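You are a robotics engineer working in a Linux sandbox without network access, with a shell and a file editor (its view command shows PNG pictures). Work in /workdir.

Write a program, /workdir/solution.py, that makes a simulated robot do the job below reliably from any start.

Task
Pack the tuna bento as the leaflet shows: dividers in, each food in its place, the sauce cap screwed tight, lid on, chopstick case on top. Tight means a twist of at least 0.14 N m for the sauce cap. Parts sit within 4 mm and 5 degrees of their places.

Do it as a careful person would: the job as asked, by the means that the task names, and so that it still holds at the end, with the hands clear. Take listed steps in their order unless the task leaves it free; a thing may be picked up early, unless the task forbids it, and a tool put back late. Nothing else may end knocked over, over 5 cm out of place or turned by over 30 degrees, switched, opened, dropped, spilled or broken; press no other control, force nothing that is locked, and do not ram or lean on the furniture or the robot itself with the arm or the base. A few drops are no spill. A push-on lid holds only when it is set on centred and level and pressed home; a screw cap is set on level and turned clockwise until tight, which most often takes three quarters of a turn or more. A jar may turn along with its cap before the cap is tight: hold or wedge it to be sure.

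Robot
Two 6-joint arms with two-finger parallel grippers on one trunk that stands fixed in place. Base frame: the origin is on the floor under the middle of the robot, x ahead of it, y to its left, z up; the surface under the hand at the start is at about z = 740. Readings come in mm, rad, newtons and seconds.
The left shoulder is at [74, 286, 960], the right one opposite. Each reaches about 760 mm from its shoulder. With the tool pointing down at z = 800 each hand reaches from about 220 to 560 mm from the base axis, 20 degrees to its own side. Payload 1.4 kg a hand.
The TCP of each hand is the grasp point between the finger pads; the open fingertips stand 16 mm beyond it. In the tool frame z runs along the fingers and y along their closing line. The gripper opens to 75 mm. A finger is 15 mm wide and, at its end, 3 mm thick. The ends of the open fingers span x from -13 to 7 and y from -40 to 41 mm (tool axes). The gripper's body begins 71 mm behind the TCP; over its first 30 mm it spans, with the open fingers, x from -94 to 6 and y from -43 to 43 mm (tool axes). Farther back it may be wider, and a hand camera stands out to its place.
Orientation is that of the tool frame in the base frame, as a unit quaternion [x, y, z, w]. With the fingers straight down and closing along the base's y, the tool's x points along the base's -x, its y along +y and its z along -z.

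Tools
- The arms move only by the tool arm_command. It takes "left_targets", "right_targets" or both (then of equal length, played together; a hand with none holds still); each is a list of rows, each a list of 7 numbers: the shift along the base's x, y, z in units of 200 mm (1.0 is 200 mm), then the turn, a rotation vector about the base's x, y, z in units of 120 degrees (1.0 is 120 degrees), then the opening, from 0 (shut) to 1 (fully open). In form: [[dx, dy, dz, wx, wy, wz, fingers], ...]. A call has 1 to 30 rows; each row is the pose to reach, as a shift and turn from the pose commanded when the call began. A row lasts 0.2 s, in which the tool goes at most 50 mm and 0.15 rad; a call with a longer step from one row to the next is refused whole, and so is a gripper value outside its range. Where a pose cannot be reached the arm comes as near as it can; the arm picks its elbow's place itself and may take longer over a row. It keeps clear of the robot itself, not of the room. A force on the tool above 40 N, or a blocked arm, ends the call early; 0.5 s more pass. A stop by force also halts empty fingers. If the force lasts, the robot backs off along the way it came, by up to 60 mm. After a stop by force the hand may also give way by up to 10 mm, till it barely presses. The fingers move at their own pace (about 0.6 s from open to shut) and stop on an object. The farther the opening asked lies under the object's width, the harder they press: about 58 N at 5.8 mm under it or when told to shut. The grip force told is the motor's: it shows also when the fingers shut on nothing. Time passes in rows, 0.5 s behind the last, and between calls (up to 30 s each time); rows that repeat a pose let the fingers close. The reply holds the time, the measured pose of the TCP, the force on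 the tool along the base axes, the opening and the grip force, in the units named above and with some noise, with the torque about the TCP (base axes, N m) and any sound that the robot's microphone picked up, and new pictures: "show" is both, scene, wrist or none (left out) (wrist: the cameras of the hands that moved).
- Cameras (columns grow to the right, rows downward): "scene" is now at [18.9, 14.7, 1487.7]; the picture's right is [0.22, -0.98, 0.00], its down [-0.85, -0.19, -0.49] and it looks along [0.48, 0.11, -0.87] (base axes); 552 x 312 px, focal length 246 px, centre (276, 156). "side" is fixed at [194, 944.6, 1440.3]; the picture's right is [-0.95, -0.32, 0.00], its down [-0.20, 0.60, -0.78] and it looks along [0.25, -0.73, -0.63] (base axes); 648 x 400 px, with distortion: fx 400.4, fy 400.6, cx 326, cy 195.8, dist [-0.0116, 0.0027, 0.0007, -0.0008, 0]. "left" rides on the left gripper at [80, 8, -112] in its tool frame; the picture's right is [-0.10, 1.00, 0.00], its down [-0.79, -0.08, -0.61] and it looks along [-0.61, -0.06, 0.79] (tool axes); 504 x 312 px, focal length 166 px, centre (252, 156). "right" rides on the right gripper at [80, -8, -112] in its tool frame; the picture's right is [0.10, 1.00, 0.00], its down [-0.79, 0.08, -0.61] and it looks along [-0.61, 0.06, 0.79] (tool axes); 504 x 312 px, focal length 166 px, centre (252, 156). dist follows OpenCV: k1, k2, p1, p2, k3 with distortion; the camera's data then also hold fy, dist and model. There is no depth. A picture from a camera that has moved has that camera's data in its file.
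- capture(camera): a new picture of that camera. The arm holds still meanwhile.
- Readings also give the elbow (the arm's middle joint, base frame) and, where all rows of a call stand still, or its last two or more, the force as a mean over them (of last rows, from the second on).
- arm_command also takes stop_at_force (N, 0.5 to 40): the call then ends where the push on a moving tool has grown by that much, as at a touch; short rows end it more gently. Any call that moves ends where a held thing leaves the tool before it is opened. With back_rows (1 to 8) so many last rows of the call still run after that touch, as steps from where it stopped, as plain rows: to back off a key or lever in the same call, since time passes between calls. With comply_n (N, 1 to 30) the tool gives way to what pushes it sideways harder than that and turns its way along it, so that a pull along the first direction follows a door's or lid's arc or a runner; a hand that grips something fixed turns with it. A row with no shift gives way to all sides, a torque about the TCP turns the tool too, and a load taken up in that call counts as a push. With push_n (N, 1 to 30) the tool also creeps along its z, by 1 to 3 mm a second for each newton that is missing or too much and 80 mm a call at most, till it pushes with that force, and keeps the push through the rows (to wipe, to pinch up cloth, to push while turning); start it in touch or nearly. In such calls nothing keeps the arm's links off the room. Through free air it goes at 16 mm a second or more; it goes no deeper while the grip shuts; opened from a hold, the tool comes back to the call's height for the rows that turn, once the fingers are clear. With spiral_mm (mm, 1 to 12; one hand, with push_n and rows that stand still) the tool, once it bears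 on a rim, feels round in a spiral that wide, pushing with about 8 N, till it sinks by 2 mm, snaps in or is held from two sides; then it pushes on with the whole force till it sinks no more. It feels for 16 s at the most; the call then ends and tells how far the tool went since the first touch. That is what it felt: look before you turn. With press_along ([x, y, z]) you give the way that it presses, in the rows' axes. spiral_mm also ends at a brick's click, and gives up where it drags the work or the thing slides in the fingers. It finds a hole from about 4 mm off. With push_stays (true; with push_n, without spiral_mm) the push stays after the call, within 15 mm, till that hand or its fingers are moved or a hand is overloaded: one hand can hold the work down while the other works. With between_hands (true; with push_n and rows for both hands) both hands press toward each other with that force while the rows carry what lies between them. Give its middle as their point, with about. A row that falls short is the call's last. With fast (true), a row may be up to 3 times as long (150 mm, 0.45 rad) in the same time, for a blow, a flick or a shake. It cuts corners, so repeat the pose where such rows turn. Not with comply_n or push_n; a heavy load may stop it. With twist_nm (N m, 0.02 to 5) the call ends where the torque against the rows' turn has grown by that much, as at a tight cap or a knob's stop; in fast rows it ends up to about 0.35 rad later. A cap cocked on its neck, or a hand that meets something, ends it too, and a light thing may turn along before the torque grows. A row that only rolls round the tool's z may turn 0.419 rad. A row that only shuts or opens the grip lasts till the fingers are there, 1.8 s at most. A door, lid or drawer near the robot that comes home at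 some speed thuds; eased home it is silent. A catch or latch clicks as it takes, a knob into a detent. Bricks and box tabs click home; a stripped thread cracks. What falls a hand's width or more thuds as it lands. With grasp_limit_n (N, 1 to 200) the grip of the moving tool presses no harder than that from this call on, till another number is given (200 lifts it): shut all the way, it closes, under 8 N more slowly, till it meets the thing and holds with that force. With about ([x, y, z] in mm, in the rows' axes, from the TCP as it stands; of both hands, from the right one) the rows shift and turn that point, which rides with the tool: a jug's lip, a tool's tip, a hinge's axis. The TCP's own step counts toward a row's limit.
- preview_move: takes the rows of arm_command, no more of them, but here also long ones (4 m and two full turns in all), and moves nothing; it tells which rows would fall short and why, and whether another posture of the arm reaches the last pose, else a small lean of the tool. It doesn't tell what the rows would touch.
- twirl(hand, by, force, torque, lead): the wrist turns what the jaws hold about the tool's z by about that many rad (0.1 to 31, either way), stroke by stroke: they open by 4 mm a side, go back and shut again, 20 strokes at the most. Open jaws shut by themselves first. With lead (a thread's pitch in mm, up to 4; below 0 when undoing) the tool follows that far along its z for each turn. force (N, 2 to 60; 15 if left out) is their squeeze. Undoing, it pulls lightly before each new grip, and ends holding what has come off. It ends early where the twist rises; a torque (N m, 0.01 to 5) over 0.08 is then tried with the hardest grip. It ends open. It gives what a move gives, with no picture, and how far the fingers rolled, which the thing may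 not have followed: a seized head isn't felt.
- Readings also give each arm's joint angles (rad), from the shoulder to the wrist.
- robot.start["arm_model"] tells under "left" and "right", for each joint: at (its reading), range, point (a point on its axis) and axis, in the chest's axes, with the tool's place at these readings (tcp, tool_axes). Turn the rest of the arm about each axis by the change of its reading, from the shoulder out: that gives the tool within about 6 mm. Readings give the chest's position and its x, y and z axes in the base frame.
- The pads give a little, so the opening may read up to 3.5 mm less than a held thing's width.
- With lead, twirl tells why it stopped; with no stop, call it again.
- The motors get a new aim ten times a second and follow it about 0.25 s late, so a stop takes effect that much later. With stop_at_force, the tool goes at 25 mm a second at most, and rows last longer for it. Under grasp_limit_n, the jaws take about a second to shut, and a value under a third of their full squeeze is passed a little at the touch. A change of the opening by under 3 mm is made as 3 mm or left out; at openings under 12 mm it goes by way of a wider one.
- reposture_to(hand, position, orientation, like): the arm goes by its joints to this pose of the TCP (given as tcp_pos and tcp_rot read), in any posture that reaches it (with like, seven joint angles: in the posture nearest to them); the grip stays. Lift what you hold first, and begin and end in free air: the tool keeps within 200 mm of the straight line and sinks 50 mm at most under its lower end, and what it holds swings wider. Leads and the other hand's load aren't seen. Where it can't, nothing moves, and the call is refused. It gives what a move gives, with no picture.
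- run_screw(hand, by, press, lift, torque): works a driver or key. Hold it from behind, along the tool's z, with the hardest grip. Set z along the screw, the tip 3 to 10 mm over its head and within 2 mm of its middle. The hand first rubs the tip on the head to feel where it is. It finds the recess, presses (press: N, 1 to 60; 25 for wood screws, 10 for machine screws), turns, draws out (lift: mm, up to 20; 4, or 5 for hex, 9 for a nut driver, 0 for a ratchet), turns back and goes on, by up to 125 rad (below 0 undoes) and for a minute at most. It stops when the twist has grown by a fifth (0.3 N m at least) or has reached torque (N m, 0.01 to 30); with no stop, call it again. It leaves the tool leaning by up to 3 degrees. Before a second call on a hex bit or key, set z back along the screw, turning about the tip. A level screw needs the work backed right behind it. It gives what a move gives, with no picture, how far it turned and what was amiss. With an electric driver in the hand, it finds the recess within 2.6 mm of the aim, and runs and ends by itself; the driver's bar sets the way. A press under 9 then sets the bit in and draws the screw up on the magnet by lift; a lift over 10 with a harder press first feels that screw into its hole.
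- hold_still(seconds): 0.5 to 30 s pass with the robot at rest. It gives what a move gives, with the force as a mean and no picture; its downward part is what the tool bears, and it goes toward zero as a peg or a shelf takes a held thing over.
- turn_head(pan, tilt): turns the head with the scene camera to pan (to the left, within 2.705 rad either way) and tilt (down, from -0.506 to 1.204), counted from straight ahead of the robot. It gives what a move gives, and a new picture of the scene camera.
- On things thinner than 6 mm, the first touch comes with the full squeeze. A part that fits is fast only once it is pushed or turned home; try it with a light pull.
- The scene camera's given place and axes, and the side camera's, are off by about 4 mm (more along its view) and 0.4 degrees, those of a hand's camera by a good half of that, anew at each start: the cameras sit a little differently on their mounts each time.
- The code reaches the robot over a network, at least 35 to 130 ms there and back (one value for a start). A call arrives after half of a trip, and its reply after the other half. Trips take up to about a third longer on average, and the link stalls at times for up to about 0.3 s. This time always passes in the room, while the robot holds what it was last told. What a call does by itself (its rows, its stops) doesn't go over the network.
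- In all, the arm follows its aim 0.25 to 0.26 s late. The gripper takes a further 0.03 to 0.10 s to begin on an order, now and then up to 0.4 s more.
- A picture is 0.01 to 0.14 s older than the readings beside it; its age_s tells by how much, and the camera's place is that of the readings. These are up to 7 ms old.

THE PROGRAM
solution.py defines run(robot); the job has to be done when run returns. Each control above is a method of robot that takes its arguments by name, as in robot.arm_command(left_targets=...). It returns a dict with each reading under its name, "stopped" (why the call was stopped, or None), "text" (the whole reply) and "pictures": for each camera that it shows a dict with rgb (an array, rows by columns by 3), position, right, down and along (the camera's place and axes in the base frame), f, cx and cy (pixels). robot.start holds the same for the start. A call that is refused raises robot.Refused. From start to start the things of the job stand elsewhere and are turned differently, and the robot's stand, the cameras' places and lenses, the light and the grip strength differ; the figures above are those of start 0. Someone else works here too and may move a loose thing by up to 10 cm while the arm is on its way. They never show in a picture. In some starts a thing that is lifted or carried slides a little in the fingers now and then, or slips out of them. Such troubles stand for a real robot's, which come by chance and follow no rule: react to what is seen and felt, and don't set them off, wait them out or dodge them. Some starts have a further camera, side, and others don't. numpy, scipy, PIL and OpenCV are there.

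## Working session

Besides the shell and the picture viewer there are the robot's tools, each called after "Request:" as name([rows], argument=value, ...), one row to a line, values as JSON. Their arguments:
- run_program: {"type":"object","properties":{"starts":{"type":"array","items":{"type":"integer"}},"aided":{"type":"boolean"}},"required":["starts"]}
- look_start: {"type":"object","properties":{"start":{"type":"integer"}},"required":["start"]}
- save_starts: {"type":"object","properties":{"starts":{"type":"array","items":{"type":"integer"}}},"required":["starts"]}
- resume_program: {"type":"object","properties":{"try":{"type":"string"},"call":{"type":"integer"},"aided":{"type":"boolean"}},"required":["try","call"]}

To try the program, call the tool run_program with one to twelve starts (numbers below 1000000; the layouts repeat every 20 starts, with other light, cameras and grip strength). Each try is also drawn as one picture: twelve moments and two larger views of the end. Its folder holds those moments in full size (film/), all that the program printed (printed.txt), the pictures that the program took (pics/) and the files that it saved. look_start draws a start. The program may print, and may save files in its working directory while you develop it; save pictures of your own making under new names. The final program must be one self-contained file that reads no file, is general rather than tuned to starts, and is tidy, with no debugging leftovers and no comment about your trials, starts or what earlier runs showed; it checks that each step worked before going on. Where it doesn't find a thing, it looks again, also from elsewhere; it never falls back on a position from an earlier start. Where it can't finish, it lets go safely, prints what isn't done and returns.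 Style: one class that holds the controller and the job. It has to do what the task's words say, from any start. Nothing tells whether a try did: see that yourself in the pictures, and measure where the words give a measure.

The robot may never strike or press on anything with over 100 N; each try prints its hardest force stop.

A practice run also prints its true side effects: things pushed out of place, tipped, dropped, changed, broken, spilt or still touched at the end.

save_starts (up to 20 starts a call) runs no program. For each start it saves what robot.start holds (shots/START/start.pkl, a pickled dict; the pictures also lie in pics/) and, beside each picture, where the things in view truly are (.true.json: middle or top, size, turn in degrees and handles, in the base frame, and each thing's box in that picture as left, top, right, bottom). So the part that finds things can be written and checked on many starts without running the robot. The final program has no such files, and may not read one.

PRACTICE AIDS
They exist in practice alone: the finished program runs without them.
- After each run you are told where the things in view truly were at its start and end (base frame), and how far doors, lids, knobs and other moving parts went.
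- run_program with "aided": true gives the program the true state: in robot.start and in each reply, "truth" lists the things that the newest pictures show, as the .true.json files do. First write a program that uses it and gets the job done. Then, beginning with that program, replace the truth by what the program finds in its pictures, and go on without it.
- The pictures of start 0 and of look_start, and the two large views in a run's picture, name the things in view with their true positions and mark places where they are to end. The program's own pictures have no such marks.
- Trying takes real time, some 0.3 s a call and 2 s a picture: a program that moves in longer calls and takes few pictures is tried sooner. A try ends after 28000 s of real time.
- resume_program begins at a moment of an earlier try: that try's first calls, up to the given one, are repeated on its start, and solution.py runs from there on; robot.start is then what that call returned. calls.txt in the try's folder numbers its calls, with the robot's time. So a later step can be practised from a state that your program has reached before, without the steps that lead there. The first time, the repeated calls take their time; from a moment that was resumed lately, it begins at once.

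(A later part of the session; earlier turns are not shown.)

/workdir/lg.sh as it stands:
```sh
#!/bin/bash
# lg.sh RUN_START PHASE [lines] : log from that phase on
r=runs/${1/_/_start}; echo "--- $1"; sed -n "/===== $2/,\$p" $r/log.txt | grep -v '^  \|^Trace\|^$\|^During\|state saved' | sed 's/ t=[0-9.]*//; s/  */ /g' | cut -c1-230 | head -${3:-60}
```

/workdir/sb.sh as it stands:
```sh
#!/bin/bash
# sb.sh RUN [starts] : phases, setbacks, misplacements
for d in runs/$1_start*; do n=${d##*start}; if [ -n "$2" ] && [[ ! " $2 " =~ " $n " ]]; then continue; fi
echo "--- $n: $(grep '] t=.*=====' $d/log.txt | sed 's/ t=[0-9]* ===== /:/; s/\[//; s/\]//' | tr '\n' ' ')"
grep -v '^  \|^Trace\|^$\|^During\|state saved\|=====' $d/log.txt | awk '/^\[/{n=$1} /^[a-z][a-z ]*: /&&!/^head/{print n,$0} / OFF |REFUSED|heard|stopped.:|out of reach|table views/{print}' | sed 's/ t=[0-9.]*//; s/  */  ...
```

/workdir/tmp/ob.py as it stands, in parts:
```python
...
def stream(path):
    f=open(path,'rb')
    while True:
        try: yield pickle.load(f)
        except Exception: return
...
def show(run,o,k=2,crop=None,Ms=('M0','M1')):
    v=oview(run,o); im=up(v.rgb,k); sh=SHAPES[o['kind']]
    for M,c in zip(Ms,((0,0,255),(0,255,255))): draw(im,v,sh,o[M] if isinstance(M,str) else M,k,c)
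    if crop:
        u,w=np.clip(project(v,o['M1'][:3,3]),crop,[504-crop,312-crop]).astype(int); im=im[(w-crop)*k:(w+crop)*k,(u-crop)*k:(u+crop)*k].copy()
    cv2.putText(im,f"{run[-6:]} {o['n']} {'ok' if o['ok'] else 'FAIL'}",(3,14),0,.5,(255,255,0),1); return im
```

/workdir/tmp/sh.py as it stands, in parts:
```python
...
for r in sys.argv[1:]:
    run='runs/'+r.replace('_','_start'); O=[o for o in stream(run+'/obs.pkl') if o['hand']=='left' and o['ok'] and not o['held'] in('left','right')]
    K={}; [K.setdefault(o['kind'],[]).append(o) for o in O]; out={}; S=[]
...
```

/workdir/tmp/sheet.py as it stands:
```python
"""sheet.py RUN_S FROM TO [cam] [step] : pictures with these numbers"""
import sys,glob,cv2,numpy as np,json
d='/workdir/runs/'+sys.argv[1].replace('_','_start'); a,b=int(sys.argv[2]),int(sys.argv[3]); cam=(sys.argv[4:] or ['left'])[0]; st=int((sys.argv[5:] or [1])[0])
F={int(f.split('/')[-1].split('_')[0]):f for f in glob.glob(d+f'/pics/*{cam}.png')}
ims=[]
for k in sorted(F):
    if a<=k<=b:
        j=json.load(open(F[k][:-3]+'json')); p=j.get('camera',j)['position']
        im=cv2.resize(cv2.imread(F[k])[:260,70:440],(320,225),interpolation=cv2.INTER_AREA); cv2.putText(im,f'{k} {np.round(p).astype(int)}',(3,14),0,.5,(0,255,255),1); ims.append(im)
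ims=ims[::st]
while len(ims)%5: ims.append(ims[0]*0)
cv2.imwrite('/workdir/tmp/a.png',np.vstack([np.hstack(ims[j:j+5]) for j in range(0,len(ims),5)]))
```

Request:
run_program(starts=[720,727,728,731,732,734,736,738,739,747,743,746])

```text
start 720: the program ran to its end; ended at 2252 s after 1274 calls; force stops 0; side effects: none; picture: runs/070_start720/film.png
truly, at the start (base frame, mm): bento box middle [547.0, 22.0, 775.0], turned -180.0 degrees; long divider middle [393.0, 70.0, 767.0], turned -90.0 degrees; bento lid middle [427.0, 489.0, 761.0], turned -2.0 degrees; short divider middle [355.0, 70.0, 767.0], turned -90.0 degrees; short divider middle [317.0, 70.0, 767.0], turned -90.0 degrees; rice ball middle [645.0, -111.0, 754.0], turned 19.0 degrees; omelette slice middle [560.0, -255.0, 761.0], turned -90.0 degrees; cucumber roll middle [280.0, -327.0, 758.0], turned -169.0 degrees; rice ball middle [650.0, -187.0, 755.0], turned 32.0 degrees; omelette slice middle [502.0, -339.0, 761.0], turned 98.0 degrees; cucumber roll middle [364.0, -145.0, 762.0], turned 75.0 degrees; seared tuna slice middle [410.0, -252.0, 758.0], turned -47.0 degrees; seared tuna slice middle [480.0, -215.0, 758.0], turned -90.0 degrees; seared tuna slice middle [560.0, -315.0, 758.0], turned -20.0 degrees; bean cup middle [575.0, -388.0, 757.0], turned -12.0 degrees; ginger cup middle [327.0, -72.0, 763.0], turned -1.0 degrees
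truly, at the end (base frame, mm): bento box middle [509.0, 296.0, 777.0], turned -91.0 degrees; long divider middle [510.0, 296.0, 777.0], turned -91.0 degrees; bento lid middle [510.0, 295.0, 810.0], turned 89.0 degrees; short divider middle [511.0, 336.0, 777.0], turned -1.0 degrees; short divider middle [508.0, 255.0, 777.0], turned -1.0 degrees; rice ball middle [554.0, 392.0, 774.0], turned -91.0 degrees; omelette slice middle [551.0, 233.0, 771.0], turned -91.0 degrees; cucumber roll middle [468.0, 359.0, 772.0], turned 14.0 degrees; rice ball middle [553.0, 357.0, 774.0], turned 88.0 degrees; omelette slice middle [550.0, 197.0, 771.0], turned 89.0 degrees; cucumber roll middle [470.0, 393.0, 772.0], turned 148.0 degrees; seared tuna slice middle [553.0, 318.0, 768.0], turned 88.0 degrees; seared tuna slice middle [551.0, 270.0, 768.0], turned -91.0 degrees; seared tuna slice middle [553.0, 293.0, 768.0], turned -91.0 degrees; bean cup middle [469.0, 314.0, 773.0], turned -16.0 degrees; ginger cup middle [467.0, 278.0, 773.0], turned 11.0 degrees
[1274] t=2252 done case  real 2599 cpu 195

start 727: the program ran to its end; ended at 1702 s after 968 calls; force stops 0; side effects: none; picture: runs/070_start727/film.png
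truly, at the start (base frame, mm): bento box middle [541.0, 205.0, 777.0], turned 71.0 degrees; long divider middle [386.0, 221.0, 767.0], turned -89.0 degrees; bento lid middle [442.0, 655.0, 761.0], turned -97.0 degrees; short divider middle [348.0, 221.0, 767.0], turned -89.0 degrees; short divider middle [310.0, 220.0, 767.0], turned -89.0 degrees; rice ball middle [538.0, -6.0, 764.0], turned 19.0 degrees; omelette slice middle [490.0, -179.0, 761.0], turned -167.0 degrees; cucumber roll middle [328.0, -101.0, 762.0], turned 112.0 degrees; rice ball middle [644.0, 12.0, 755.0], turned -162.0 degrees; omelette slice middle [440.0, -184.0, 761.0], turned 24.0 degrees; cucumber roll middle [294.0, -26.0, 762.0], turned 102.0 degrees; seared tuna slice middle [401.0, -62.0, 758.0], turned -88.0 degrees; seared tuna slice middle [469.0, -58.0, 758.0], turned -69.0 degrees; seared tuna slice middle [478.0, -122.0, 758.0], turned -89.0 degrees; bean cup middle [596.0, -231.0, 758.0], turned -122.0 degrees; ginger cup middle [373.0, -214.0, 763.0], turned 157.0 degrees
truly, at the end (base frame, mm): bento box middle [500.0, 268.0, 777.0], turned 91.0 degrees; long divider middle [500.0, 268.0, 777.0], turned -89.0 degrees; bento lid middle [501.0, 267.0, 810.0], turned 91.0 degrees; short divider middle [500.0, 309.0, 777.0], turned 1.0 degrees; short divider middle [501.0, 227.0, 777.0], turned 1.0 degrees; rice ball middle [459.0, 169.0, 774.0], turned 91.0 degrees; omelette slice middle [456.0, 364.0, 771.0], turned 90.0 degrees; cucumber roll middle [544.0, 208.0, 772.0], turned -15.0 degrees; rice ball middle [459.0, 206.0, 774.0], turned -89.0 degrees; omelette slice middle [456.0, 331.0, 771.0], turned 91.0 degrees; cucumber roll middle [544.0, 171.0, 772.0],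 turned -46.0 degrees; seared tuna slice middle [459.0, 245.0, 768.0], turned -89.0 degrees; seared tuna slice middle [457.0, 290.0, 768.0], turned 91.0 degrees; seared tuna slice middle [458.0, 267.0, 768.0], turned 91.0 degrees; bean cup middle [544.0, 249.0, 773.0], turned 85.0 degrees; ginger cup middle [544.0, 285.0, 773.0], turned 171.0 degrees
[968] t=1702 done case  real 1981 cpu 124

start 728: the program ran to its end; ended at 2124 s after 1182 calls; force stops 0; side effects: none; picture: runs/070_start728/film.png
truly, at the start (base frame, mm): bento box middle [614.0, 114.0, 775.0], turned -171.0 degrees; long divider middle [443.0, 120.0, 767.0], turned -90.0 degrees; bento lid middle [503.0, 538.0, 761.0], turned 150.0 degrees; short divider middle [405.0, 120.0, 767.0], turned -90.0 degrees; short divider middle [367.0, 120.0, 767.0], turned -90.0 degrees; rice ball middle [701.0, -94.0, 754.0], turned 81.0 degrees; omelette slice middle [610.0, -205.0, 761.0], turned -90.0 degrees; cucumber roll middle [356.0, -77.0, 762.0], turned -100.0 degrees; rice ball middle [704.0, -297.0, 754.0], turned 11.0 degrees; omelette slice middle [579.0, -286.0, 761.0], turned 30.0 degrees; cucumber roll middle [380.0, -11.0, 762.0], turned -110.0 degrees; seared tuna slice middle [444.0, -332.0, 754.0], turned 123.0 degrees; seared tuna slice middle [550.0, -157.0, 758.0], turned 51.0 degrees; seared tuna slice middle [526.0, -294.0, 758.0], turned 21.0 degrees; bean cup middle [532.0, -59.0, 763.0], turned -96.0 degrees; ginger cup middle [321.0, 9.0, 757.0], turned -8.0 degrees
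truly, at the end (base frame, mm): bento box middle [472.0, 401.0, 777.0], turned -76.0 degrees; long divider middle [473.0, 401.0, 777.0], turned -76.0 degrees; bento lid middle [473.0, 400.0, 810.0], turned -76.0 degrees; short divider middle [463.0, 440.0, 777.0], turned 14.0 degrees; short divider middle [482.0, 362.0, 777.0], turned 14.0 degrees; rice ball middle [491.0, 505.0, 774.0], turned -76.0 degrees; omelette slice middle [530.0, 350.0, 771.0], turned 104.0 degrees; cucumber roll middle [416.0, 450.0, 772.0], turned -77.0 degrees; rice ball middle [498.0, 471.0, 774.0], turned 104.0 degrees; omelette slice middle [538.0, 316.0, 771.0], turned 104.0 degrees; cucumber roll middle [408.0, 485.0, 772.0], turned -46.0 degrees; seared tuna slice middle [520.0, 388.0, 768.0], turned -76.0 degrees; seared tuna slice middle [507.0, 433.0, 768.0], turned 104.0 degrees; seared tuna slice middle [513.0, 411.0, 768.0], turned 104.0 degrees; bean cup middle [426.0, 410.0, 773.0], turned -66.0 degrees; ginger cup middle [436.0, 374.0, 773.0], turned -173.0 degrees
[1182] t=2124 done case  real 2568 cpu 194

start 731: the program ran to its end; ended at 2300 s after 1356 calls; force stops 0; side effects: none; picture: runs/070_start731/film.png
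truly, at the start (base frame, mm): bento box middle [568.0, 113.0, 775.0], turned 92.0 degrees; long divider middle [393.0, 120.0, 767.0], turned -90.0 degrees; bento lid middle [480.0, 498.0, 761.0], turned -75.0 degrees; short divider middle [355.0, 120.0, 767.0], turned -90.0 degrees; short divider middle [317.0, 120.0, 767.0], turned -90.0 degrees; rice ball middle [560.0, -75.0, 764.0], turned -90.0 degrees; omelette slice middle [557.0, -168.0, 761.0], turned 162.0 degrees; cucumber roll middle [338.0, -261.0, 762.0], turned -6.0 degrees; rice ball middle [657.0, -124.0, 755.0], turned 20.0 degrees; omelette slice middle [560.0, -265.0, 761.0], turned -90.0 degrees; cucumber roll middle [345.0, -126.0, 762.0], turned 2.0 degrees; seared tuna slice middle [333.0, -64.0, 758.0], turned 95.0 degrees; seared tuna slice middle [480.0, -165.0, 758.0], turned -90.0 degrees; seared tuna slice middle [503.0, -233.0, 758.0], turned 159.0 degrees; bean cup middle [484.0, -95.0, 763.0], turned -132.0 degrees; ginger cup middle [424.0, -218.0, 763.0], turned 95.0 degrees
truly, at the end (base frame, mm): bento box middle [479.0, 399.0, 777.0], turned 105.0 degrees; long divider middle [479.0, 400.0, 777.0], turned -75.0 degrees; bento lid middle [478.0, 400.0, 810.0], turned -75.0 degrees; short divider middle [469.0, 440.0, 777.0], turned 17.0 degrees; short divider middle [490.0, 361.0, 777.0], turned 14.0 degrees; rice ball middle [462.0, 294.0, 774.0], turned 105.0 degrees; omelette slice middle [420.0, 451.0, 771.0], turned -75.0 degrees; cucumber roll middle [535.0, 349.0, 772.0], turned -32.0 degrees; rice ball middle [454.0, 330.0, 774.0], turned 105.0 degrees; omelette slice middle [412.0, 483.0, 771.0], turned -75.0 degrees; cucumber roll middle [547.0, 314.0, 772.0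], turned 61.0 degrees; seared tuna slice middle [443.0, 367.0, 768.0], turned -75.0 degrees; seared tuna slice middle [432.0, 411.0, 768.0], turned -75.0 degrees; seared tuna slice middle [438.0, 390.0, 768.0], turned -75.0 degrees; bean cup middle [527.0, 391.0, 773.0], turned -153.0 degrees; ginger cup middle [515.0, 429.0, 773.0], turned 119.0 degrees
[1356] t=2300 done case  real 2805 cpu 179

start 732: the program ran to its end; ended at 2098 s after 1216 calls; force stops 0; side effects: none; picture: runs/070_start732/film.png
truly, at the start (base frame, mm): bento box middle [570.0, 120.0, 777.0], turned -90.0 degrees; long divider middle [443.0, 120.0, 767.0], turned -90.0 degrees; bento lid middle [555.0, 468.0, 761.0], turned 12.0 degrees; short divider middle [405.0, 120.0, 767.0], turned -90.0 degrees; short divider middle [367.0, 120.0, 767.0], turned -90.0 degrees; rice ball middle [685.0, -145.0, 760.0], turned -133.0 degrees; omelette slice middle [597.0, -209.0, 761.0], turned 122.0 degrees; cucumber roll middle [325.0, 71.0, 757.0], turned 162.0 degrees; rice ball middle [686.0, -312.0, 754.0], turned -4.0 degrees; omelette slice middle [653.0, -246.0, 761.0], turned -180.0 degrees; cucumber roll middle [450.0, -139.0, 762.0], turned -90.0 degrees; seared tuna slice middle [356.0, -44.0, 758.0], turned -120.0 degrees; seared tuna slice middle [500.0, -194.0, 758.0], turned 51.0 degrees; seared tuna slice middle [507.0, -300.0, 758.0], turned 5.0 degrees; bean cup middle [452.0, -302.0, 763.0], turned -126.0 degrees; ginger cup middle [520.0, -86.0, 763.0], turned -64.0 degrees
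truly, at the end (base frame, mm): bento box middle [470.0, 402.0, 777.0], turned -75.0 degrees; long divider middle [470.0, 403.0, 777.0], turned -75.0 degrees; bento lid middle [470.0, 403.0, 810.0], turned -75.0 degrees; short divider middle [459.0, 442.0, 777.0], turned 15.0 degrees; short divider middle [480.0, 364.0, 777.0], turned 15.0 degrees; rice ball middle [485.0, 507.0, 774.0], turned 105.0 degrees; omelette slice middle [527.0, 353.0, 771.0], turned 105.0 degrees; cucumber roll middle [403.0, 486.0, 772.0], turned 165.0 degrees; rice ball middle [494.0, 474.0, 774.0], turned -75.0 degrees; omelette slice middle [535.0, 320.0, 771.0], turned -75.0 degrees; cucumber roll middle [412.0, 450.0, 772.0], turned -105.0 degrees; seared tuna slice middle [505.0, 435.0, 768.0], turned -75.0 degrees; seared tuna slice middle [518.0, 390.0, 768.0], turned 105.0 degrees; seared tuna slice middle [511.0, 413.0, 768.0], turned 105.0 degrees; bean cup middle [422.0, 410.0, 773.0], turned -126.0 degrees; ginger cup middle [433.0, 374.0, 773.0], turned -138.0 degrees
[1216] t=2098 done case  real 2463 cpu 178

start 734: the program ran to its end; ended at 1804 s after 1008 calls; force stops 0; side effects: none; picture: runs/070_start734/film.png
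truly, at the start (base frame, mm): bento box middle [500.0, 11.0, 775.0], turned 174.0 degrees; long divider middle [338.0, 29.0, 767.0], turned -91.0 degrees; bento lid middle [437.0, 419.0, 761.0], turned -103.0 degrees; short divider middle [300.0, 30.0, 767.0], turned -91.0 degrees; short divider middle [262.0, 30.0, 767.0], turned -91.0 degrees; rice ball middle [559.0, -200.0, 764.0], turned -158.0 degrees; omelette slice middle [520.0, -284.0, 761.0], turned 77.0 degrees; cucumber roll middle [344.0, -139.0, 762.0], turned 119.0 degrees; rice ball middle [573.0, -395.0, 761.0], turned -107.0 degrees; omelette slice middle [501.0, -357.0, 761.0], turned -91.0 degrees; cucumber roll middle [256.0, -367.0, 762.0], turned 25.0 degrees; seared tuna slice middle [397.0, -218.0, 758.0], turned 31.0 degrees; seared tuna slice middle [414.0, -318.0, 758.0], turned 40.0 degrees; seared tuna slice middle [425.0, -392.0, 758.0], turned 94.0 degrees; bean cup middle [342.0, -296.0, 763.0], turned -91.0 degrees; ginger cup middle [311.0, -424.0, 758.0], turned 99.0 degrees
truly, at the end (base frame, mm): bento box middle [455.0, 301.0, 777.0], turned -90.0 degrees; long divider middle [455.0, 302.0, 777.0], turned 90.0 degrees; bento lid middle [456.0, 300.0, 810.0], turned 90.0 degrees; short divider middle [456.0, 261.0, 777.0], turned 0.0 degrees; short divider middle [455.0, 342.0, 777.0], turned 0.0 degrees; rice ball middle [497.0, 398.0, 774.0], turned -90.0 degrees; omelette slice middle [499.0, 238.0, 771.0], turned -90.0 degrees; cucumber roll middle [413.0, 399.0, 772.0], turned -165.0 degrees; rice ball middle [498.0, 364.0, 774.0], turned 90.0 degrees; omelette slice middle [497.0, 203.0, 771.0], turned -90.0 degrees; cucumber roll middle [413.0, 362.0, 772.0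], turned -30.0 degrees; seared tuna slice middle [496.0, 324.0, 768.0], turned -90.0 degrees; seared tuna slice middle [498.0, 277.0, 768.0], turned -90.0 degrees; seared tuna slice middle [497.0, 302.0, 768.0], turned -90.0 degrees; bean cup middle [411.0, 318.0, 773.0], turned 76.0 degrees; ginger cup middle [412.0, 282.0, 773.0], turned -141.0 degrees
[1008] t=1803 done case  real 2052 cpu 131

start 736: the program ran to its end; ended at 1639 s after 668 calls; force stops 0; side effects: none; picture: runs/070_start736/film.png
truly, at the start (base frame, mm): bento box middle [520.0, 48.0, 777.0], turned -112.0 degrees; long divider middle [343.0, 20.0, 767.0], turned -90.0 degrees; bento lid middle [396.0, 412.0, 761.0], turned -96.0 degrees; short divider middle [305.0, 20.0, 767.0], turned -90.0 degrees; short divider middle [267.0, 20.0, 767.0], turned -90.0 degrees; rice ball middle [562.0, -166.0, 764.0], turned -125.0 degrees; omelette slice middle [480.0, -277.0, 761.0], turned 84.0 degrees; cucumber roll middle [442.0, -201.0, 762.0], turned -15.0 degrees; rice ball middle [589.0, -358.0, 760.0], turned -62.0 degrees; omelette slice middle [510.0, -365.0, 761.0], turned -90.0 degrees; cucumber roll middle [258.0, -274.0, 762.0], turned -25.0 degrees; seared tuna slice middle [228.0, -378.0, 751.0], turned -179.0 degrees; seared tuna slice middle [421.0, -321.0, 758.0], turned -69.0 degrees; seared tuna slice middle [405.0, -375.0, 758.0], turned -65.0 degrees; bean cup middle [225.0, -215.0, 758.0], turned 17.0 degrees; ginger cup middle [346.0, -155.0, 763.0], turned 117.0 degrees
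truly, at the end (base frame, mm): bento box middle [459.0, 293.0, 777.0], turned -90.0 degrees; long divider middle [459.0, 293.0, 777.0], turned -90.0 degrees; bento lid middle [390.0, 593.0, 751.0], turned 180.0 degrees; short divider middle [459.0, 333.0, 777.0], turned 0.0 degrees; short divider middle [459.0, 253.0, 777.0], turned 0.0 degrees; rice ball middle [562.0, -166.0, 764.0], turned -125.0 degrees; omelette slice middle [480.0, -277.0, 761.0], turned 84.0 degrees; cucumber roll middle [442.0, -201.0, 762.0], turned -15.0 degrees; rice ball middle [590.0, -358.0, 760.0], turned -62.0 degrees; omelette slice middle [510.0, -365.0, 761.0], turned -90.0 degrees; cucumber roll middle [258.0, -274.0, 762.0], turned -25.0 degrees; seared tuna slice middle [226.0, -371.0, 762.0], turned -90.0 degrees; seared tuna slice middle [421.0, -321.0, 758.0], turned -69.0 degrees; seared tuna slice middle [405.0, -375.0, 758.0], turned -65.0 degrees; bean cup middle [224.0, -215.0, 758.0], turned 16.0 degrees; ginger cup middle [346.0, -155.0, 763.0], turned 117.0 degrees
[668] t=1638 done fan KeyError: 'too many setbacks' real 2058 cpu 523

start 738: the program ran to its end; ended at 2098 s after 1196 calls; force stops 0; side effects: none; picture: runs/070_start738/film.png
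truly, at the start (base frame, mm): bento box middle [520.0, 170.0, 777.0], turned -90.0 degrees; long divider middle [393.0, 170.0, 767.0], turned -90.0 degrees; bento lid middle [409.0, 579.0, 761.0], turned 156.0 degrees; short divider middle [355.0, 170.0, 767.0], turned -90.0 degrees; short divider middle [317.0, 170.0, 767.0], turned -90.0 degrees; rice ball middle [573.0, 2.0, 764.0], turned -81.0 degrees; omelette slice middle [546.0, -183.0, 761.0], turned -102.0 degrees; cucumber roll middle [272.0, -12.0, 756.0], turned 95.0 degrees; rice ball middle [655.0, -200.0, 754.0], turned -99.0 degrees; omelette slice middle [553.0, -252.0, 761.0], turned -62.0 degrees; cucumber roll middle [339.0, -28.0, 762.0], turned -96.0 degrees; seared tuna slice middle [306.0, -221.0, 758.0], turned -98.0 degrees; seared tuna slice middle [481.0, -244.0, 758.0], turned -53.0 degrees; seared tuna slice middle [480.0, -175.0, 758.0], turned -90.0 degrees; bean cup middle [389.0, -222.0, 763.0], turned -98.0 degrees; ginger cup middle [484.0, -82.0, 763.0], turned 134.0 degrees
truly, at the end (base frame, mm): bento box middle [511.0, 301.0, 777.0], turned -90.0 degrees; long divider middle [511.0, 301.0, 777.0], turned -90.0 degrees; bento lid middle [512.0, 300.0, 810.0], turned -90.0 degrees; short divider middle [512.0, 341.0, 777.0], turned 0.0 degrees; short divider middle [511.0, 261.0, 777.0], turned 0.0 degrees; rice ball middle [555.0, 399.0, 774.0], turned -90.0 degrees; omelette slice middle [554.0, 237.0, 771.0], turned 89.0 degrees; cucumber roll middle [469.0, 399.0, 772.0], turned 94.0 degrees; rice ball middle [554.0, 363.0, 774.0], turned 90.0 degrees; omelette slice middle [553.0, 203.0, 771.0], turned 89.0 degrees; cucumber roll middle [470.0, 363.0, 772.0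], turned -91.0 degrees; seared tuna slice middle [554.0, 325.0, 768.0], turned -90.0 degrees; seared tuna slice middle [554.0, 301.0, 768.0], turned -90.0 degrees; seared tuna slice middle [553.0, 279.0, 768.0], turned -90.0 degrees; bean cup middle [469.0, 320.0, 773.0], turned 53.0 degrees; ginger cup middle [468.0, 282.0, 773.0], turned 74.0 degrees
[1196] t=2098 done case  real 2422 cpu 143

start 739: the program ran to its end; ended at 2040 s after 1183 calls; force stops 0; side effects: none; picture: runs/070_start739/film.png
truly, at the start (base frame, mm): bento box middle [530.0, 31.0, 777.0], turned -103.0 degrees; long divider middle [393.0, 20.0, 767.0], turned -90.0 degrees; bento lid middle [517.0, 400.0, 761.0], turned -47.0 degrees; short divider middle [355.0, 20.0, 767.0], turned -90.0 degrees; short divider middle [317.0, 20.0, 767.0], turned -90.0 degrees; rice ball middle [627.0, -202.0, 763.0], turned 118.0 degrees; omelette slice middle [534.0, -299.0, 761.0], turned -84.0 degrees; cucumber roll middle [327.0, -154.0, 762.0], turned -73.0 degrees; rice ball middle [512.0, -448.0, 755.0], turned -71.0 degrees; omelette slice middle [560.0, -365.0, 761.0], turned -90.0 degrees; cucumber roll middle [446.0, -152.0, 762.0], turned 128.0 degrees; seared tuna slice middle [480.0, -205.0, 758.0], turned -90.0 degrees; seared tuna slice middle [444.0, -260.0, 758.0], turned 95.0 degrees; seared tuna slice middle [450.0, -347.0, 758.0], turned 157.0 degrees; bean cup middle [400.0, -305.0, 763.0], turned -90.0 degrees; ginger cup middle [400.0, -370.0, 763.0], turned -90.0 degrees
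truly, at the end (base frame, mm): bento box middle [495.0, 320.0, 777.0], turned -90.0 degrees; long divider middle [496.0, 319.0, 777.0], turned -90.0 degrees; bento lid middle [496.0, 320.0, 810.0], turned 90.0 degrees; short divider middle [496.0, 359.0, 777.0], turned 0.0 degrees; short divider middle [496.0, 279.0, 777.0], turned 0.0 degrees; rice ball middle [537.0, 417.0, 774.0], turned 90.0 degrees; omelette slice middle [537.0, 255.0, 771.0], turned -90.0 degrees; cucumber roll middle [453.0, 418.0, 772.0], turned 2.0 degrees; rice ball middle [538.0, 381.0, 774.0], turned -90.0 degrees; omelette slice middle [538.0, 222.0, 771.0], turned -90.0 degrees; cucumber roll middle [453.0, 382.0, 772.0], turned 144.0 degrees; seared tuna slice middle [538.0, 342.0, 768.0], turned 90.0 degrees; seared tuna slice middle [539.0, 295.0, 768.0], turned 90.0 degrees; seared tuna slice middle [538.0, 320.0, 768.0], turned -90.0 degrees; bean cup middle [453.0, 338.0, 773.0], turned -60.0 degrees; ginger cup middle [452.0, 300.0, 773.0], turned -76.0 degrees
[1183] t=2040 done case  real 2344 cpu 149

start 747: the program ran to its end; ended at 2464 s after 1394 calls; force stops 0; side effects: none; picture: runs/070_start747/film.png
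truly, at the start (base frame, mm): bento box middle [541.0, 205.0, 777.0], turned 71.0 degrees; long divider middle [386.0, 221.0, 767.0], turned -89.0 degrees; bento lid middle [442.0, 655.0, 761.0], turned -97.0 degrees; short divider middle [348.0, 221.0, 767.0], turned -89.0 degrees; short divider middle [310.0, 220.0, 767.0], turned -89.0 degrees; rice ball middle [538.0, -6.0, 764.0], turned 19.0 degrees; omelette slice middle [490.0, -179.0, 761.0], turned -167.0 degrees; cucumber roll middle [328.0, -101.0, 762.0], turned 112.0 degrees; rice ball middle [644.0, 12.0, 755.0], turned -162.0 degrees; omelette slice middle [440.0, -184.0, 761.0], turned 24.0 degrees; cucumber roll middle [294.0, -26.0, 762.0], turned 102.0 degrees; seared tuna slice middle [401.0, -62.0, 758.0], turned -88.0 degrees; seared tuna slice middle [469.0, -58.0, 758.0], turned -69.0 degrees; seared tuna slice middle [478.0, -122.0, 758.0], turned -89.0 degrees; bean cup middle [596.0, -231.0, 758.0], turned -122.0 degrees; ginger cup middle [373.0, -214.0, 763.0], turned 157.0 degrees
truly, at the end (base frame, mm): bento box middle [498.0, 269.0, 777.0], turned 91.0 degrees; long divider middle [499.0, 270.0, 777.0], turned -89.0 degrees; bento lid middle [499.0, 269.0, 810.0], turned 91.0 degrees; short divider middle [497.0, 310.0, 777.0], turned 2.0 degrees; short divider middle [500.0, 230.0, 777.0], turned 1.0 degrees; rice ball middle [457.0, 169.0, 774.0], turned 91.0 degrees; omelette slice middle [453.0, 365.0, 771.0], turned 91.0 degrees; cucumber roll middle [543.0, 204.0, 772.0], turned 134.0 degrees; rice ball middle [457.0, 204.0, 774.0], turned 92.0 degrees; omelette slice middle [454.0, 332.0, 771.0], turned 91.0 degrees; cucumber roll middle [543.0, 173.0, 772.0],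 turned -93.0 degrees; seared tuna slice middle [456.0, 243.0, 768.0], turned -89.0 degrees; seared tuna slice middle [455.0, 292.0, 768.0], turned 91.0 degrees; seared tuna slice middle [455.0, 269.0, 768.0], turned -89.0 degrees; bean cup middle [540.0, 253.0, 773.0], turned -74.0 degrees; ginger cup middle [540.0, 289.0, 773.0], turned 98.0 degrees
[1394] t=2464 done case  real 2851 cpu 157

start 743: the program ran to its end; ended at 2407 s after 1512 calls; force stops 0; side effects: none; picture: runs/070_start743/film.png
truly, at the start (base frame, mm): bento box middle [562.0, 217.0, 777.0], turned -90.0 degrees; long divider middle [435.0, 218.0, 767.0], turned -90.0 degrees; bento lid middle [524.0, 598.0, 761.0], turned 168.0 degrees; short divider middle [397.0, 218.0, 767.0], turned -90.0 degrees; short divider middle [359.0, 218.0, 767.0], turned -90.0 degrees; rice ball middle [689.0, -12.0, 755.0], turned -10.0 degrees; omelette slice middle [615.0, -102.0, 761.0], turned -64.0 degrees; cucumber roll middle [338.0, -105.0, 762.0], turned -167.0 degrees; rice ball middle [636.0, -213.0, 764.0], turned 129.0 degrees; omelette slice middle [560.0, -200.0, 761.0], turned 59.0 degrees; cucumber roll middle [447.0, -34.0, 762.0], turned 105.0 degrees; seared tuna slice middle [399.0, -112.0, 758.0], turned -176.0 degrees; seared tuna slice middle [519.0, -68.0, 758.0], turned -90.0 degrees; seared tuna slice middle [504.0, -127.0, 758.0], turned 145.0 degrees; bean cup middle [360.0, 77.0, 763.0], turned -26.0 degrees; ginger cup middle [390.0, -193.0, 763.0], turned 129.0 degrees
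truly, at the end (base frame, mm): bento box middle [482.0, 498.0, 777.0], turned -61.0 degrees; long divider middle [482.0, 498.0, 777.0], turned -61.0 degrees; bento lid middle [483.0, 498.0, 810.0], turned -61.0 degrees; short divider middle [463.0, 534.0, 777.0], turned 29.0 degrees; short divider middle [502.0, 463.0, 777.0], turned 29.0 degrees; rice ball middle [472.0, 604.0, 774.0], turned 120.0 degrees; omelette slice middle [550.0, 465.0, 771.0], turned -60.0 degrees; cucumber roll middle [397.0, 562.0, 772.0], turned -110.0 degrees; rice ball middle [490.0, 573.0, 774.0], turned -61.0 degrees; omelette slice middle [567.0, 435.0, 771.0], turned 119.0 degrees; cucumber roll middle [414.0, 530.0, 772.0], turned 149.0 degrees; seared tuna slice middle [508.0, 539.0, 768.0], turned -61.0 degrees; seared tuna slice middle [532.0, 498.0, 768.0], turned 119.0 degrees; seared tuna slice middle [520.0, 517.0, 768.0], turned -61.0 degrees; bean cup middle [436.0, 495.0, 773.0], turned 17.0 degrees; ginger cup middle [452.0, 462.0, 773.0], turned 133.0 degrees
[1512] t=2407 done case  real 2906 cpu 190

start 746: the program ran to its end; ended at 2342 s after 1281 calls; force stops 0; side effects: none; picture: runs/070_start746/film.png
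truly, at the start (base frame, mm): bento box middle [565.0, 139.0, 777.0], turned -91.0 degrees; long divider middle [438.0, 140.0, 767.0], turned -91.0 degrees; bento lid middle [603.0, 518.0, 761.0], turned 32.0 degrees; short divider middle [400.0, 140.0, 767.0], turned -91.0 degrees; short divider middle [362.0, 141.0, 767.0], turned -91.0 degrees; rice ball middle [677.0, -285.0, 760.0], turned -68.0 degrees; omelette slice middle [496.0, -279.0, 761.0], turned -54.0 degrees; cucumber roll middle [488.0, -116.0, 762.0], turned -118.0 degrees; rice ball middle [694.0, 53.0, 754.0], turned 68.0 degrees; omelette slice middle [603.0, -273.0, 761.0], turned 148.0 degrees; cucumber roll middle [309.0, -259.0, 755.0], turned 85.0 degrees; seared tuna slice middle [501.0, -53.0, 758.0], turned -125.0 degrees; seared tuna slice middle [614.0, -195.0, 758.0], turned 66.0 degrees; seared tuna slice middle [546.0, -171.0, 758.0], turned -4.0 degrees; bean cup middle [358.0, -192.0, 763.0], turned -67.0 degrees; ginger cup middle [400.0, -262.0, 763.0], turned -169.0 degrees
truly, at the end (base frame, mm): bento box middle [467.0, 422.0, 777.0], turned -76.0 degrees; long divider middle [468.0, 423.0, 777.0], turned -76.0 degrees; bento lid middle [466.0, 423.0, 810.0], turned 104.0 degrees; short divider middle [458.0, 462.0, 777.0], turned 14.0 degrees; short divider middle [478.0, 384.0, 777.0], turned 14.0 degrees; rice ball middle [492.0, 493.0, 774.0], turned 104.0 degrees; omelette slice middle [524.0, 371.0, 771.0], turned -76.0 degrees; cucumber roll middle [411.0, 470.0, 772.0], turned -165.0 degrees; rice ball middle [483.0, 526.0, 774.0], turned 104.0 degrees; omelette slice middle [533.0, 338.0, 771.0], turned 105.0 degrees; cucumber roll middle [401.0, 507.0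, 772.0], turned -133.0 degrees; seared tuna slice middle [501.0, 456.0, 768.0], turned -76.0 degrees; seared tuna slice middle [508.0, 433.0, 768.0], turned 105.0 degrees; seared tuna slice middle [515.0, 409.0, 768.0], turned 104.0 degrees; bean cup middle [422.0, 429.0, 773.0], turned 4.0 degrees; ginger cup middle [430.0, 393.0, 773.0], turned 158.0 degrees
[1281] t=2342 done case  real 2678 cpu 201
```

```bash
cd /workdir; cp final_ctx20.py solution.py; ./sb.sh 070 | grep -v '^---' -c; ./sb.sh 070 | sed 's/survey.*//' | cut -c1-130 | head -70; ./lg.sh 070_736 tuna 30 | cut -c1-170
```

```text
160
--- 720: 0:
[36] table views
[90] arm_command {'stopped': 'stopped in row 6 (left hand): the held thing left the tool; the commanded pose is now the measured o
[90] box: the lid slipped out of the fingers
[437] omelette: the omelette is not where it was
[1067] arm_command {'stopped': 'stopped in row 7 (left hand): the torque grew by the amount asked; the commanded pose is now the m
[1070] REFUSED reposture_to it found no way there; nothing moved
[1163] arm_command {'stopped': 'stopped in row 4 (left hand): the torque grew by the amount asked; the commanded pose is now the m
[1165] arm_command {'stopped': 'stopped in row 8 (left hand): the torque grew by the amount asked; the commanded pose is now the m
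--- 727: 0:
[34] table views
[857] arm_command {'stopped': 'stopped in row 4 (left hand): the torque grew by the amount asked; the commanded pose is now the me
[858] REFUSED reposture_to it found no way there; nothing moved
[859] arm_command {'stopped': 'stopped in row 4 (left hand): the torque grew by the amount asked; the commanded pose is now the me
[860] REFUSED reposture_to it found no way there; nothing moved
--- 728: 0:
[35] table views
[332] tuna: the tuna is not where it was
[347] arm_command {'stopped': 'stopped in row 16 (right hand): the held thing left the tool; the commanded pose is now the measure
[394] arm_command {'stopped': 'stopped in row 1 (right hand): the held thing left the tool; the commanded pose is now the measured
[619] OFF rice ball [ 3.1 -0.9 0. ] yaw -1.6 tilt 0.0 
[621] OFF rice ball [ 3. -1.2 0. ] yaw -1.9 tilt 0.0 
[805] arm_command {'stopped': 'stopped in row 8 (left hand): the held thing left the tool; the commanded pose is now the measured 
[805] roll: the roll slipped out of the fingers
[1005] arm_command {'stopped': 'stopped in row 16 (left hand): the torque grew by the amount asked; the commanded pose is now the 
[1006] REFUSED reposture_to it found no way there; nothing moved
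[1008] REFUSED reposture_to it found no way there; nothing moved
[1060] arm_command {'stopped': 'stopped in row 17 (left hand): the torque grew by the amount asked; the commanded pose is now the 
[1061] REFUSED reposture_to it found no way there; nothing moved
[1063] REFUSED reposture_to it found no way there; nothing moved
[1068] arm_command {'stopped': 'stopped in row 9 (left hand): the torque grew by the amount asked; the commanded pose is now the m
[1069] REFUSED reposture_to it found no way there; nothing moved
[1070] arm_command {'stopped': 'stopped in row 4 (left hand): the torque grew by the amount asked; the commanded pose is now the m
[1071] REFUSED reposture_to it found no way there; nothing moved
--- 731: 0:
[35] table views
[327] tuna: the tuna is not where it was
[702] OFF rice ball [ 1.4 -0.6 0. ] yaw -3.3 tilt 0.0 
[761] OFF ginger cup [-3.8 -0.4 0. ] yaw -0.0 tilt 0.0 
[763] OFF ginger cup [-3.7 -0.2 0. ] yaw -0.0 tilt 0.0 
[786] OFF ginger cup [-3.7 0.3 0. ] yaw -0.0 tilt 0.0 
[788] OFF ginger cup [-3.7 0.4 -0. ] yaw -0.0 tilt 0.0 
[872] OFF bean cup [ 7.5 0.5 -0. ] yaw 0.0 tilt 0.0 
[874] OFF ginger cup [4.5 0.2 0. ] yaw -0.0 tilt 0.0 
[876] OFF ginger cup [ 3.8 -0.3 -0. ] yaw -0.0 tilt 0.0 
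[1154] arm_command {'stopped': 'stopped in row 4 (left hand): the torque grew by the amount asked; the commanded pose is now the m
[1155] REFUSED reposture_to it found no way there; nothing moved
[1157] REFUSED reposture_to it found no way there; nothing moved
[1237] arm_command {'stopped': 'stopped in row 3 (left hand): the torque grew by the amount asked; the commanded pose is now the m
[1239] arm_command {'stopped': 'stopped in row 4 (left hand): the torque grew by the amount asked; the commanded pose is now the m
[1354] OFF case [ 2.8 -0.8 2.9] yaw 0.6 tilt 0.8 
--- 732: 0:
[37] table views
[121] arm_command {'stopped': 'stopped in row 12 (left hand): the held thing left the tool; the commanded pose is now the measured
[121] box: the case slipped out of the fingers
[531] rice ball: the fingers do not get round the rice ball
[630] OFF rice ball [ 3.7 -0.8 0. ] yaw 0.3 tilt 0.0 
[632] OFF rice ball [ 3.6 -1.3 0. ] yaw -1.2 tilt 0.0 
[1094] arm_command {'stopped': 'stopped in row 11 (left hand): the torque grew by the amount asked; the commanded pose is now the 
[1095] REFUSED reposture_to it found no way there; nothing moved
[1096] arm_command {'stopped': 'stopped in row 4 (left hand): the torque grew by the amount asked; the commanded pose is now the m
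[1097] REFUSED reposture_to it found no way there; nothing moved
--- 734: 0:
[35] table views
[902] arm_command {'stopped': 'stopped in row 15 (left hand): the torque grew by the amount asked; the commanded pose is now the m
[903] REFUSED reposture_to it found no way there; nothing moved
[904] arm_command {'stopped': 'stopped in row 4 (left hand): the torque grew by the amount asked; the commanded pose is now the me
[905] REFUSED reposture_to it found no way there; nothing moved
--- 736: 0:
[35] table views
--- 070_736
[353] ===== tuna
[353] PICK tuna right [ 222.3 -378. 751.4] tilt 90 tool tilt 25 askew 0 open 64/44 cost 2.6/4.8 -> [347.2 13. 761.3] yaw 120 tilt 20
[398] grasp miss [ 1.8 1.1 2. -0.5 0.2 0.2] width 64.2 force 0.0
placing the tuna: the fingers did not close on the tuna as they should
[398] setback 1
[403] see tuna FAILED -0.22 0.38
[403] see tuna FAILED -0.54 0.31
[403] see tuna FAILED 0.15 0.34
[403] see tuna FAILED 0.12 0.31
[403] see tuna FAILED 0.03 0.41
[403] see tuna FAILED -0.07 0.41
[403] see tuna FAILED -0.12 0.29
[403] see tuna FAILED -0.05 0.33
[403] see tuna FAILED 0.57 0.38
[403] see tuna FAILED 0.50 0.42
[403] see tuna FAILED 0.51 0.33
[403] see tuna FAILED 0.45 0.34
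[403] look for tuna [ 221.9 -376.2 751.4] 30 from 399 0.31 tilt 180
[414] see tuna FAILED -0.28 0.43
[414] see tuna FAILED -0.52 0.48
[414] see tuna FAILED 0.17 0.35
[414] see tuna FAILED 0.09 0.41
[414] see tuna FAILED 0.00 0.35
[414] see tuna FAILED -0.06 0.39
[414] see tuna FAILED -0.12 0.44
[414] see tuna FAILED -0.11 0.30
[414] see tuna FAILED 0.51 0.49
[414] see tuna FAILED 0.48 0.37
[414] look for tuna [ 217.3 -382.5 753.7] 30 from 410 0.36 tilt 90
[419] see tuna FAILED -0.85 0.44
```

```bash
cd /workdir; ./lg.sh 070_736 tuna 600 | grep -v 'see \|setback' | cut -c1-150 | head -50; python tmp/sheet.py 070_736 355 470 right; grep -h "come to rest" runs/070_*/log.txt | wc -l
```

```text
--- 070_736
[353] ===== tuna
[353] PICK tuna right [ 222.3 -378. 751.4] tilt 90 tool tilt 25 askew 0 open 64/44 cost 2.6/4.8 -> [347.2 13. 761.3] yaw 120 tilt 20
[398] grasp miss [ 1.8 1.1 2. -0.5 0.2 0.2] width 64.2 force 0.0
placing the tuna: the fingers did not close on the tuna as they should
[403] look for tuna [ 221.9 -376.2 751.4] 30 from 399 0.31 tilt 180
[414] look for tuna [ 217.3 -382.5 753.7] 30 from 410 0.36 tilt 90
[419] look for tuna [ 189.3 -241.8 748. ] 30 from 414 0.21 tilt 90
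[419] table views
[447] look for tuna [439.8 473.9 748.2] 30 from 441 0.14 tilt 164
[452] look for tuna [ 373.3 -447. 756.3] 30 from 447 0.34 tilt 88
[457] look for tuna [395.1 464.7 758.1] 30 from 452 0.06 tilt 161
[462] look for tuna [ 225.3 -173.4 767.2] 30 from 457 0.21 tilt 93
[462] table views
[491] look for tuna [409.4 642. 759.7] 30 from 484 0.14 tilt 90
[496] look for tuna [437.3 636. 759.8] 30 from 491 0.00 
[500] look for tuna [395.7 462.7 758. ] 30 from 496 0.24 tilt 115
[506] look for tuna [ 569.6 -145.2 786.9] 30 from 500 0.19 tilt 70
placing the tuna: the tuna is not to be found
[507] table views
[535] look for tuna [394. 631.2 759. ] 30 from 530 0.00 
[539] look for tuna [397. 475.1 753.8] 30 from 535 0.10 tilt 87
[544] look for tuna [565.2 291.1 768. ] 30 from 539 0.40 tilt 89
[550] look for roll [ 251.6 -278.8 762.2] 30 from 544 0.57 tilt 0
placing the tuna: no hand can take the tuna
[556] look for tuna [564.8 301.2 764.2] 30 from 551 0.42 tilt 93
[556] PICK tuna left [544. 302.3 811.9] tilt 93 tool tilt 13 askew 0 open 64/44 cost 0.7/0.8 -> [347.2 13. 761. ] yaw -60 tilt 90
[594] grasp miss [-0.6 -1.3 1.5 0.1 0.1 0.2] width 64.0 force 0.0
placing the tuna: the fingers did not close on the tuna as they should
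[599] look for tuna [538.5 302. 810.4] 30 from 595 0.43 tilt 90
placing the tuna: no hand can take the tuna
[603] look for tuna [565. 317.7 761. ] 30 from 599 0.40 tilt 83
placing the tuna: no hand can take the tuna
[608] look for tuna [564.8 298.3 768.3] 30 from 603 0.43 tilt 90
placing the tuna: no hand can take the tuna
[612] look for tuna [566.4 329.3 760.9] 30 from 608 0.45 tilt 90
placing the tuna: no hand can take the tuna
[617] look for tuna [565.8 322.6 750.8] 30 from 612 0.36 tilt 90
[628] look for tuna [571.2 268.5 758. ] 30 from 623 0.41 tilt 93
[628] PICK tuna left [557.2 273.8 816.5] tilt 93 tool tilt 3 askew 0 open 36/16 cost 0.1/0.5 -> [347.2 13. 761.2] yaw 131 tilt 90
[663] grasp miss [ 1.2 0.6 -0.7 0.4 0.1 -0.1] width 36.0 force 0.1
placing the tuna: the fingers did not close on the tuna as they should
[668] look for tuna [565.5 276.4 817.6] 30 from 664 0.41 tilt 90
placing the tuna: no hand can take the tuna
RuntimeError: no hand can take the tuna
0
```

View /workdir/tmp/a.png

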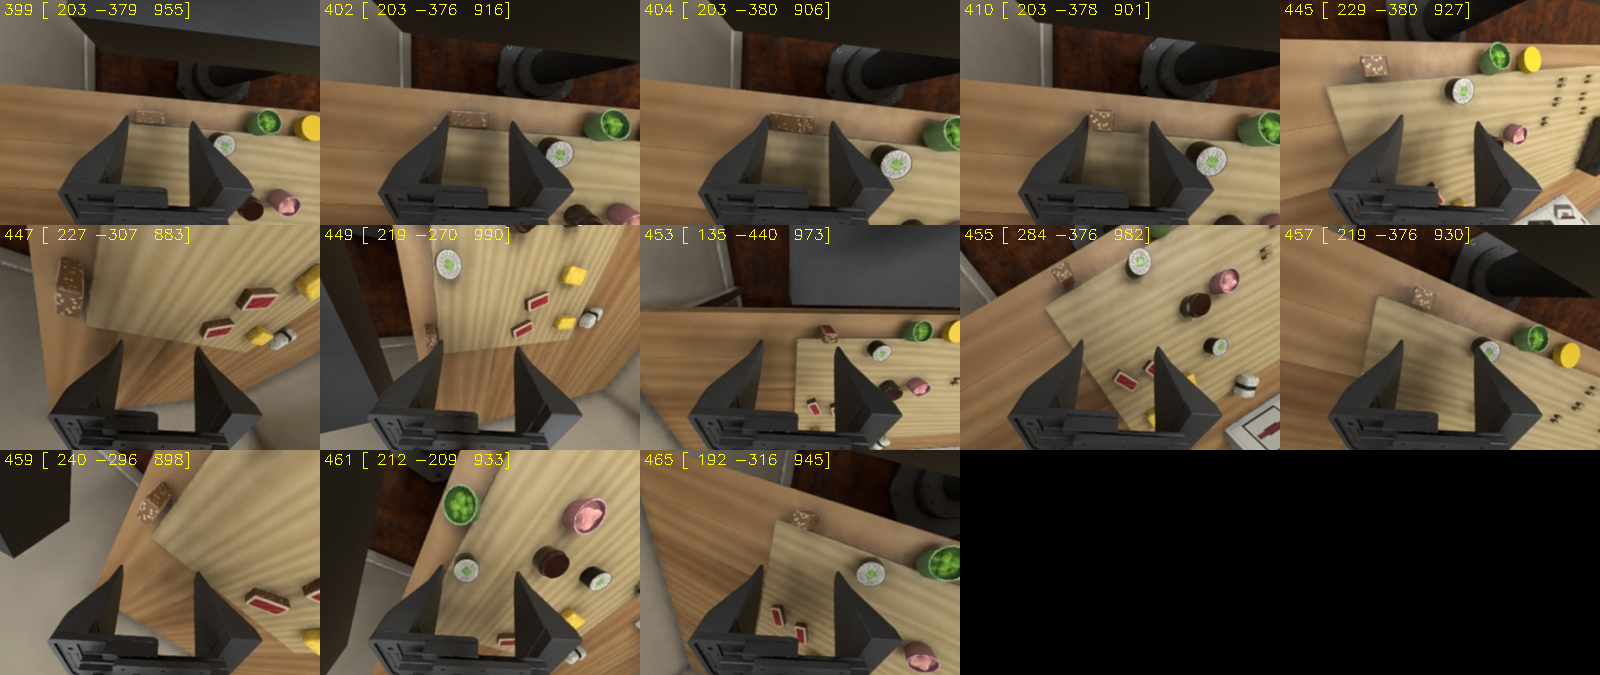

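```bash
cd /workdir; cat > tmp/v5.py <<'EOF'
"""v5.py RUN_S KIND FROM TO : overlays of the observations"""
from ob import *
run='runs/'+sys.argv[1].replace('_','_start'); ims=[]
for o in stream(run+'/obs.pkl'):
    if o['kind']==sys.argv[2] and int(sys.argv[3])<=o['n']<=int(sys.argv[4]) and o['hand']:
        ims.append(show(run,o,3,55)); print(o['n'],np.round(o['ok'],2),np.round(o['stats'],2),(o['cam']@o['M1'])[:3,3].round(1),np.sqrt(np.diag(o['cov']))[:3].round(1))
ims=ims[-10:]
while len(ims)%5: ims.append(ims[0]*0)
cv2.imwrite('tmp/a.png',np.vstack([np.hstack(ims[j:j+5]) for j in range(0,len(ims),5)]))
EOF
PYTHONPATH=tmp:. python tmp/v5.py 070_736 tuna 350 398; grep -n "'tuna'" src/10_shapes.py src/17_match.py src/15_vision.py; sed -n 50,106p src/17_match.py
```

```text
src/10_shapes.py:145:    'tuna': shape([solid([(0, 0, 0, -8, 'seared'), (11, 22, 2, -8, 'seared'), (11, 22, 2, 8, 'glazed fat'),
def outline_share(view, shape, pose, blocks):
    """The share of the shape's edges that the picture shows at this pose (camera frame)."""
    _, pixels, normal, materials, crease = edge_points(view, shape, pose, blocks)
    if len(pixels) < 8:
        return 0.0
    by_contrast = shape is SHAPES['lid'] or np.mean(materials[:, 0] == MATERIALS.index('seared')) > 0.75
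    return np.mean(find_edges(view, shape, pixels, normal, materials, crease, 2, by_contrast)[1] > 0)


def raw_side_fits(view, pose, blocks):
    """How well the picture agrees, from 0 to 1, with which broad face of a tuna slice at this pose is the red one."""
    facing = -unit(pose[:3, 3]) @ pose[:3, 2]
    points = carry(pose, np.c_[tuple(grid(np.linspace(-7, 7, 6), np.linspace(-16, 16, 7), 8 * np.sign(facing)))])
    pixels = project(view, points).astype(np.float32)
    pixels = pixels[look_up(view, pixels)[1] & ~hidden(np.zeros(3), points, blocks)]
    if len(pixels) < 20:
        return 1.0
    rgb = cv2.remap(view.colour, *pixels.T[:, None], cv2.INTER_LINEAR)[0] @ inv(OPPONENT).T
    redness = np.quantile(colour_features(rgb.clip(0)) @ [0, 1, -1], 0.7) - 1 - 6 * abs(facing)
    return 1 - np.clip(-np.sign(facing) * redness / 4, 0, 1) * np.clip(3 * abs(facing) - 0.6, 0, 1)


def matches(sights, shape, rest, ground, count):
    """Places and yaws at which the shape's top, turned by `rest`, matches the pictures best.

    ground is a grid of points, CELL apart, at the height of that top.
    """
    cells, points = ground.shape[:2], ground.reshape(-1, 3).astype(np.float32)
    upward = (shape.normal[shape.face] @ rest[2, :3]).clip(0)
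    materials = np.unique(shape.material[shape.face[upward > 0.3]])
    maps, weights = np.zeros((len(materials), len(points)), np.float32), 1e-4
    for view, to_camera, _ in sights:
        seen = carry(to_camera.astype(np.float32), points)
        bins, free = look_up(view, project(view, seen))
        weight = free * (seen[:, 2] > 30) * (view.f / norm(seen, axis=1))**2 * (unit(seen) @ to_camera[:3, 2])**4
        maps, weights = maps + LIKENESS[materials[:, None], bins] * weight, weights + weight
    maps = ((maps - 1e-4) / weights).astype(np.float32).reshape(-1, *cells)
    maps -= np.array([cv2.GaussianBlur(each, (0, 0), 30 / CELL) for each in maps])
    reach = int(norm(shape.half) / CELL) + 1
    span = shape.period if rest[2, 2]**2 > 0.5 else 2 * np.pi
    best, best_yaw = np.full(cells, -np.inf), np.zeros(cells)
    for yaw in np.arange(0, span + 1e-3, min(0.5, 6 / shape.half.max())):
        spots = (carry(turn(2, yaw) @ rest, shape.points)[:, :2] / CELL).round().astype(int) + reach
        score = 0
        for material, likeness in zip(materials, maps):
            kernel = np.zeros((2 * reach + 1,) * 2, np.float32)
            np.add.at(kernel, tuple(spots.T), upward * (shape.material[shape.face] == material) * shape.patch)
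            score = score + cv2.filter2D(likeness, -1, kernel, borderType=cv2.BORDER_CONSTANT)
        best_yaw[score > best], best = yaw, np.maximum(best, score)
    found = []
    while len(found) < count and best.max() > 0:
        cell = np.unravel_index(best.argmax(), cells)
        found.append(shift(*ground[cell][:2]) @ turn(2, best_yaw[cell]) @ rest)
        best[norm(ground - ground[cell], axis=2) < 24] = 0
    return found

Traceback (most recent call last):
  File "/workdir/tmp/v5.py", line 2, in <module>
    from ob import *
  File "/workdir/tmp/ob.py", line 1, in <module>
    from off import *
  File "/workdir/tmp/off.py", line 3, in <module>
    from lib import *; import lib
    ^^^^^^^^^^^^^^^^^
  File "/workdir/lib.py", line 11, in <module>
    import cv2
ModuleNotFoundError: No module named 'cv2'
```

```bash
cd /workdir; python tmp/v5.py 070_736 tuna 350 398; sed -n 145,146p src/10_shapes.py
```

```text
357 0.43 [0.6  0.62] [ 222.7 -375.7  751.3] [1.3 1.5 2.1]
359 0.5 [0.65 0.65] [ 222.4 -376.2  751.3] [1.3 1.  1.3]
361 0.48 [0.38 0.7 ] [ 222.  -376.4  751.5] [1.3 0.7 0.8]
367 0.47 [0.44 0.62] [ 221.9 -376.2  751.4] [1.3 0.8 1.1]
    'tuna': shape([solid([(0, 0, 0, -8, 'seared'), (11, 22, 2, -8, 'seared'), (11, 22, 2, 8, 'glazed fat'),
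                          (7.5, 18.5, 0.5, 8, 'glazed flesh'), (0, 0, 0, 8, 'glazed flesh')])], (11, 22, 8), np.pi),
```

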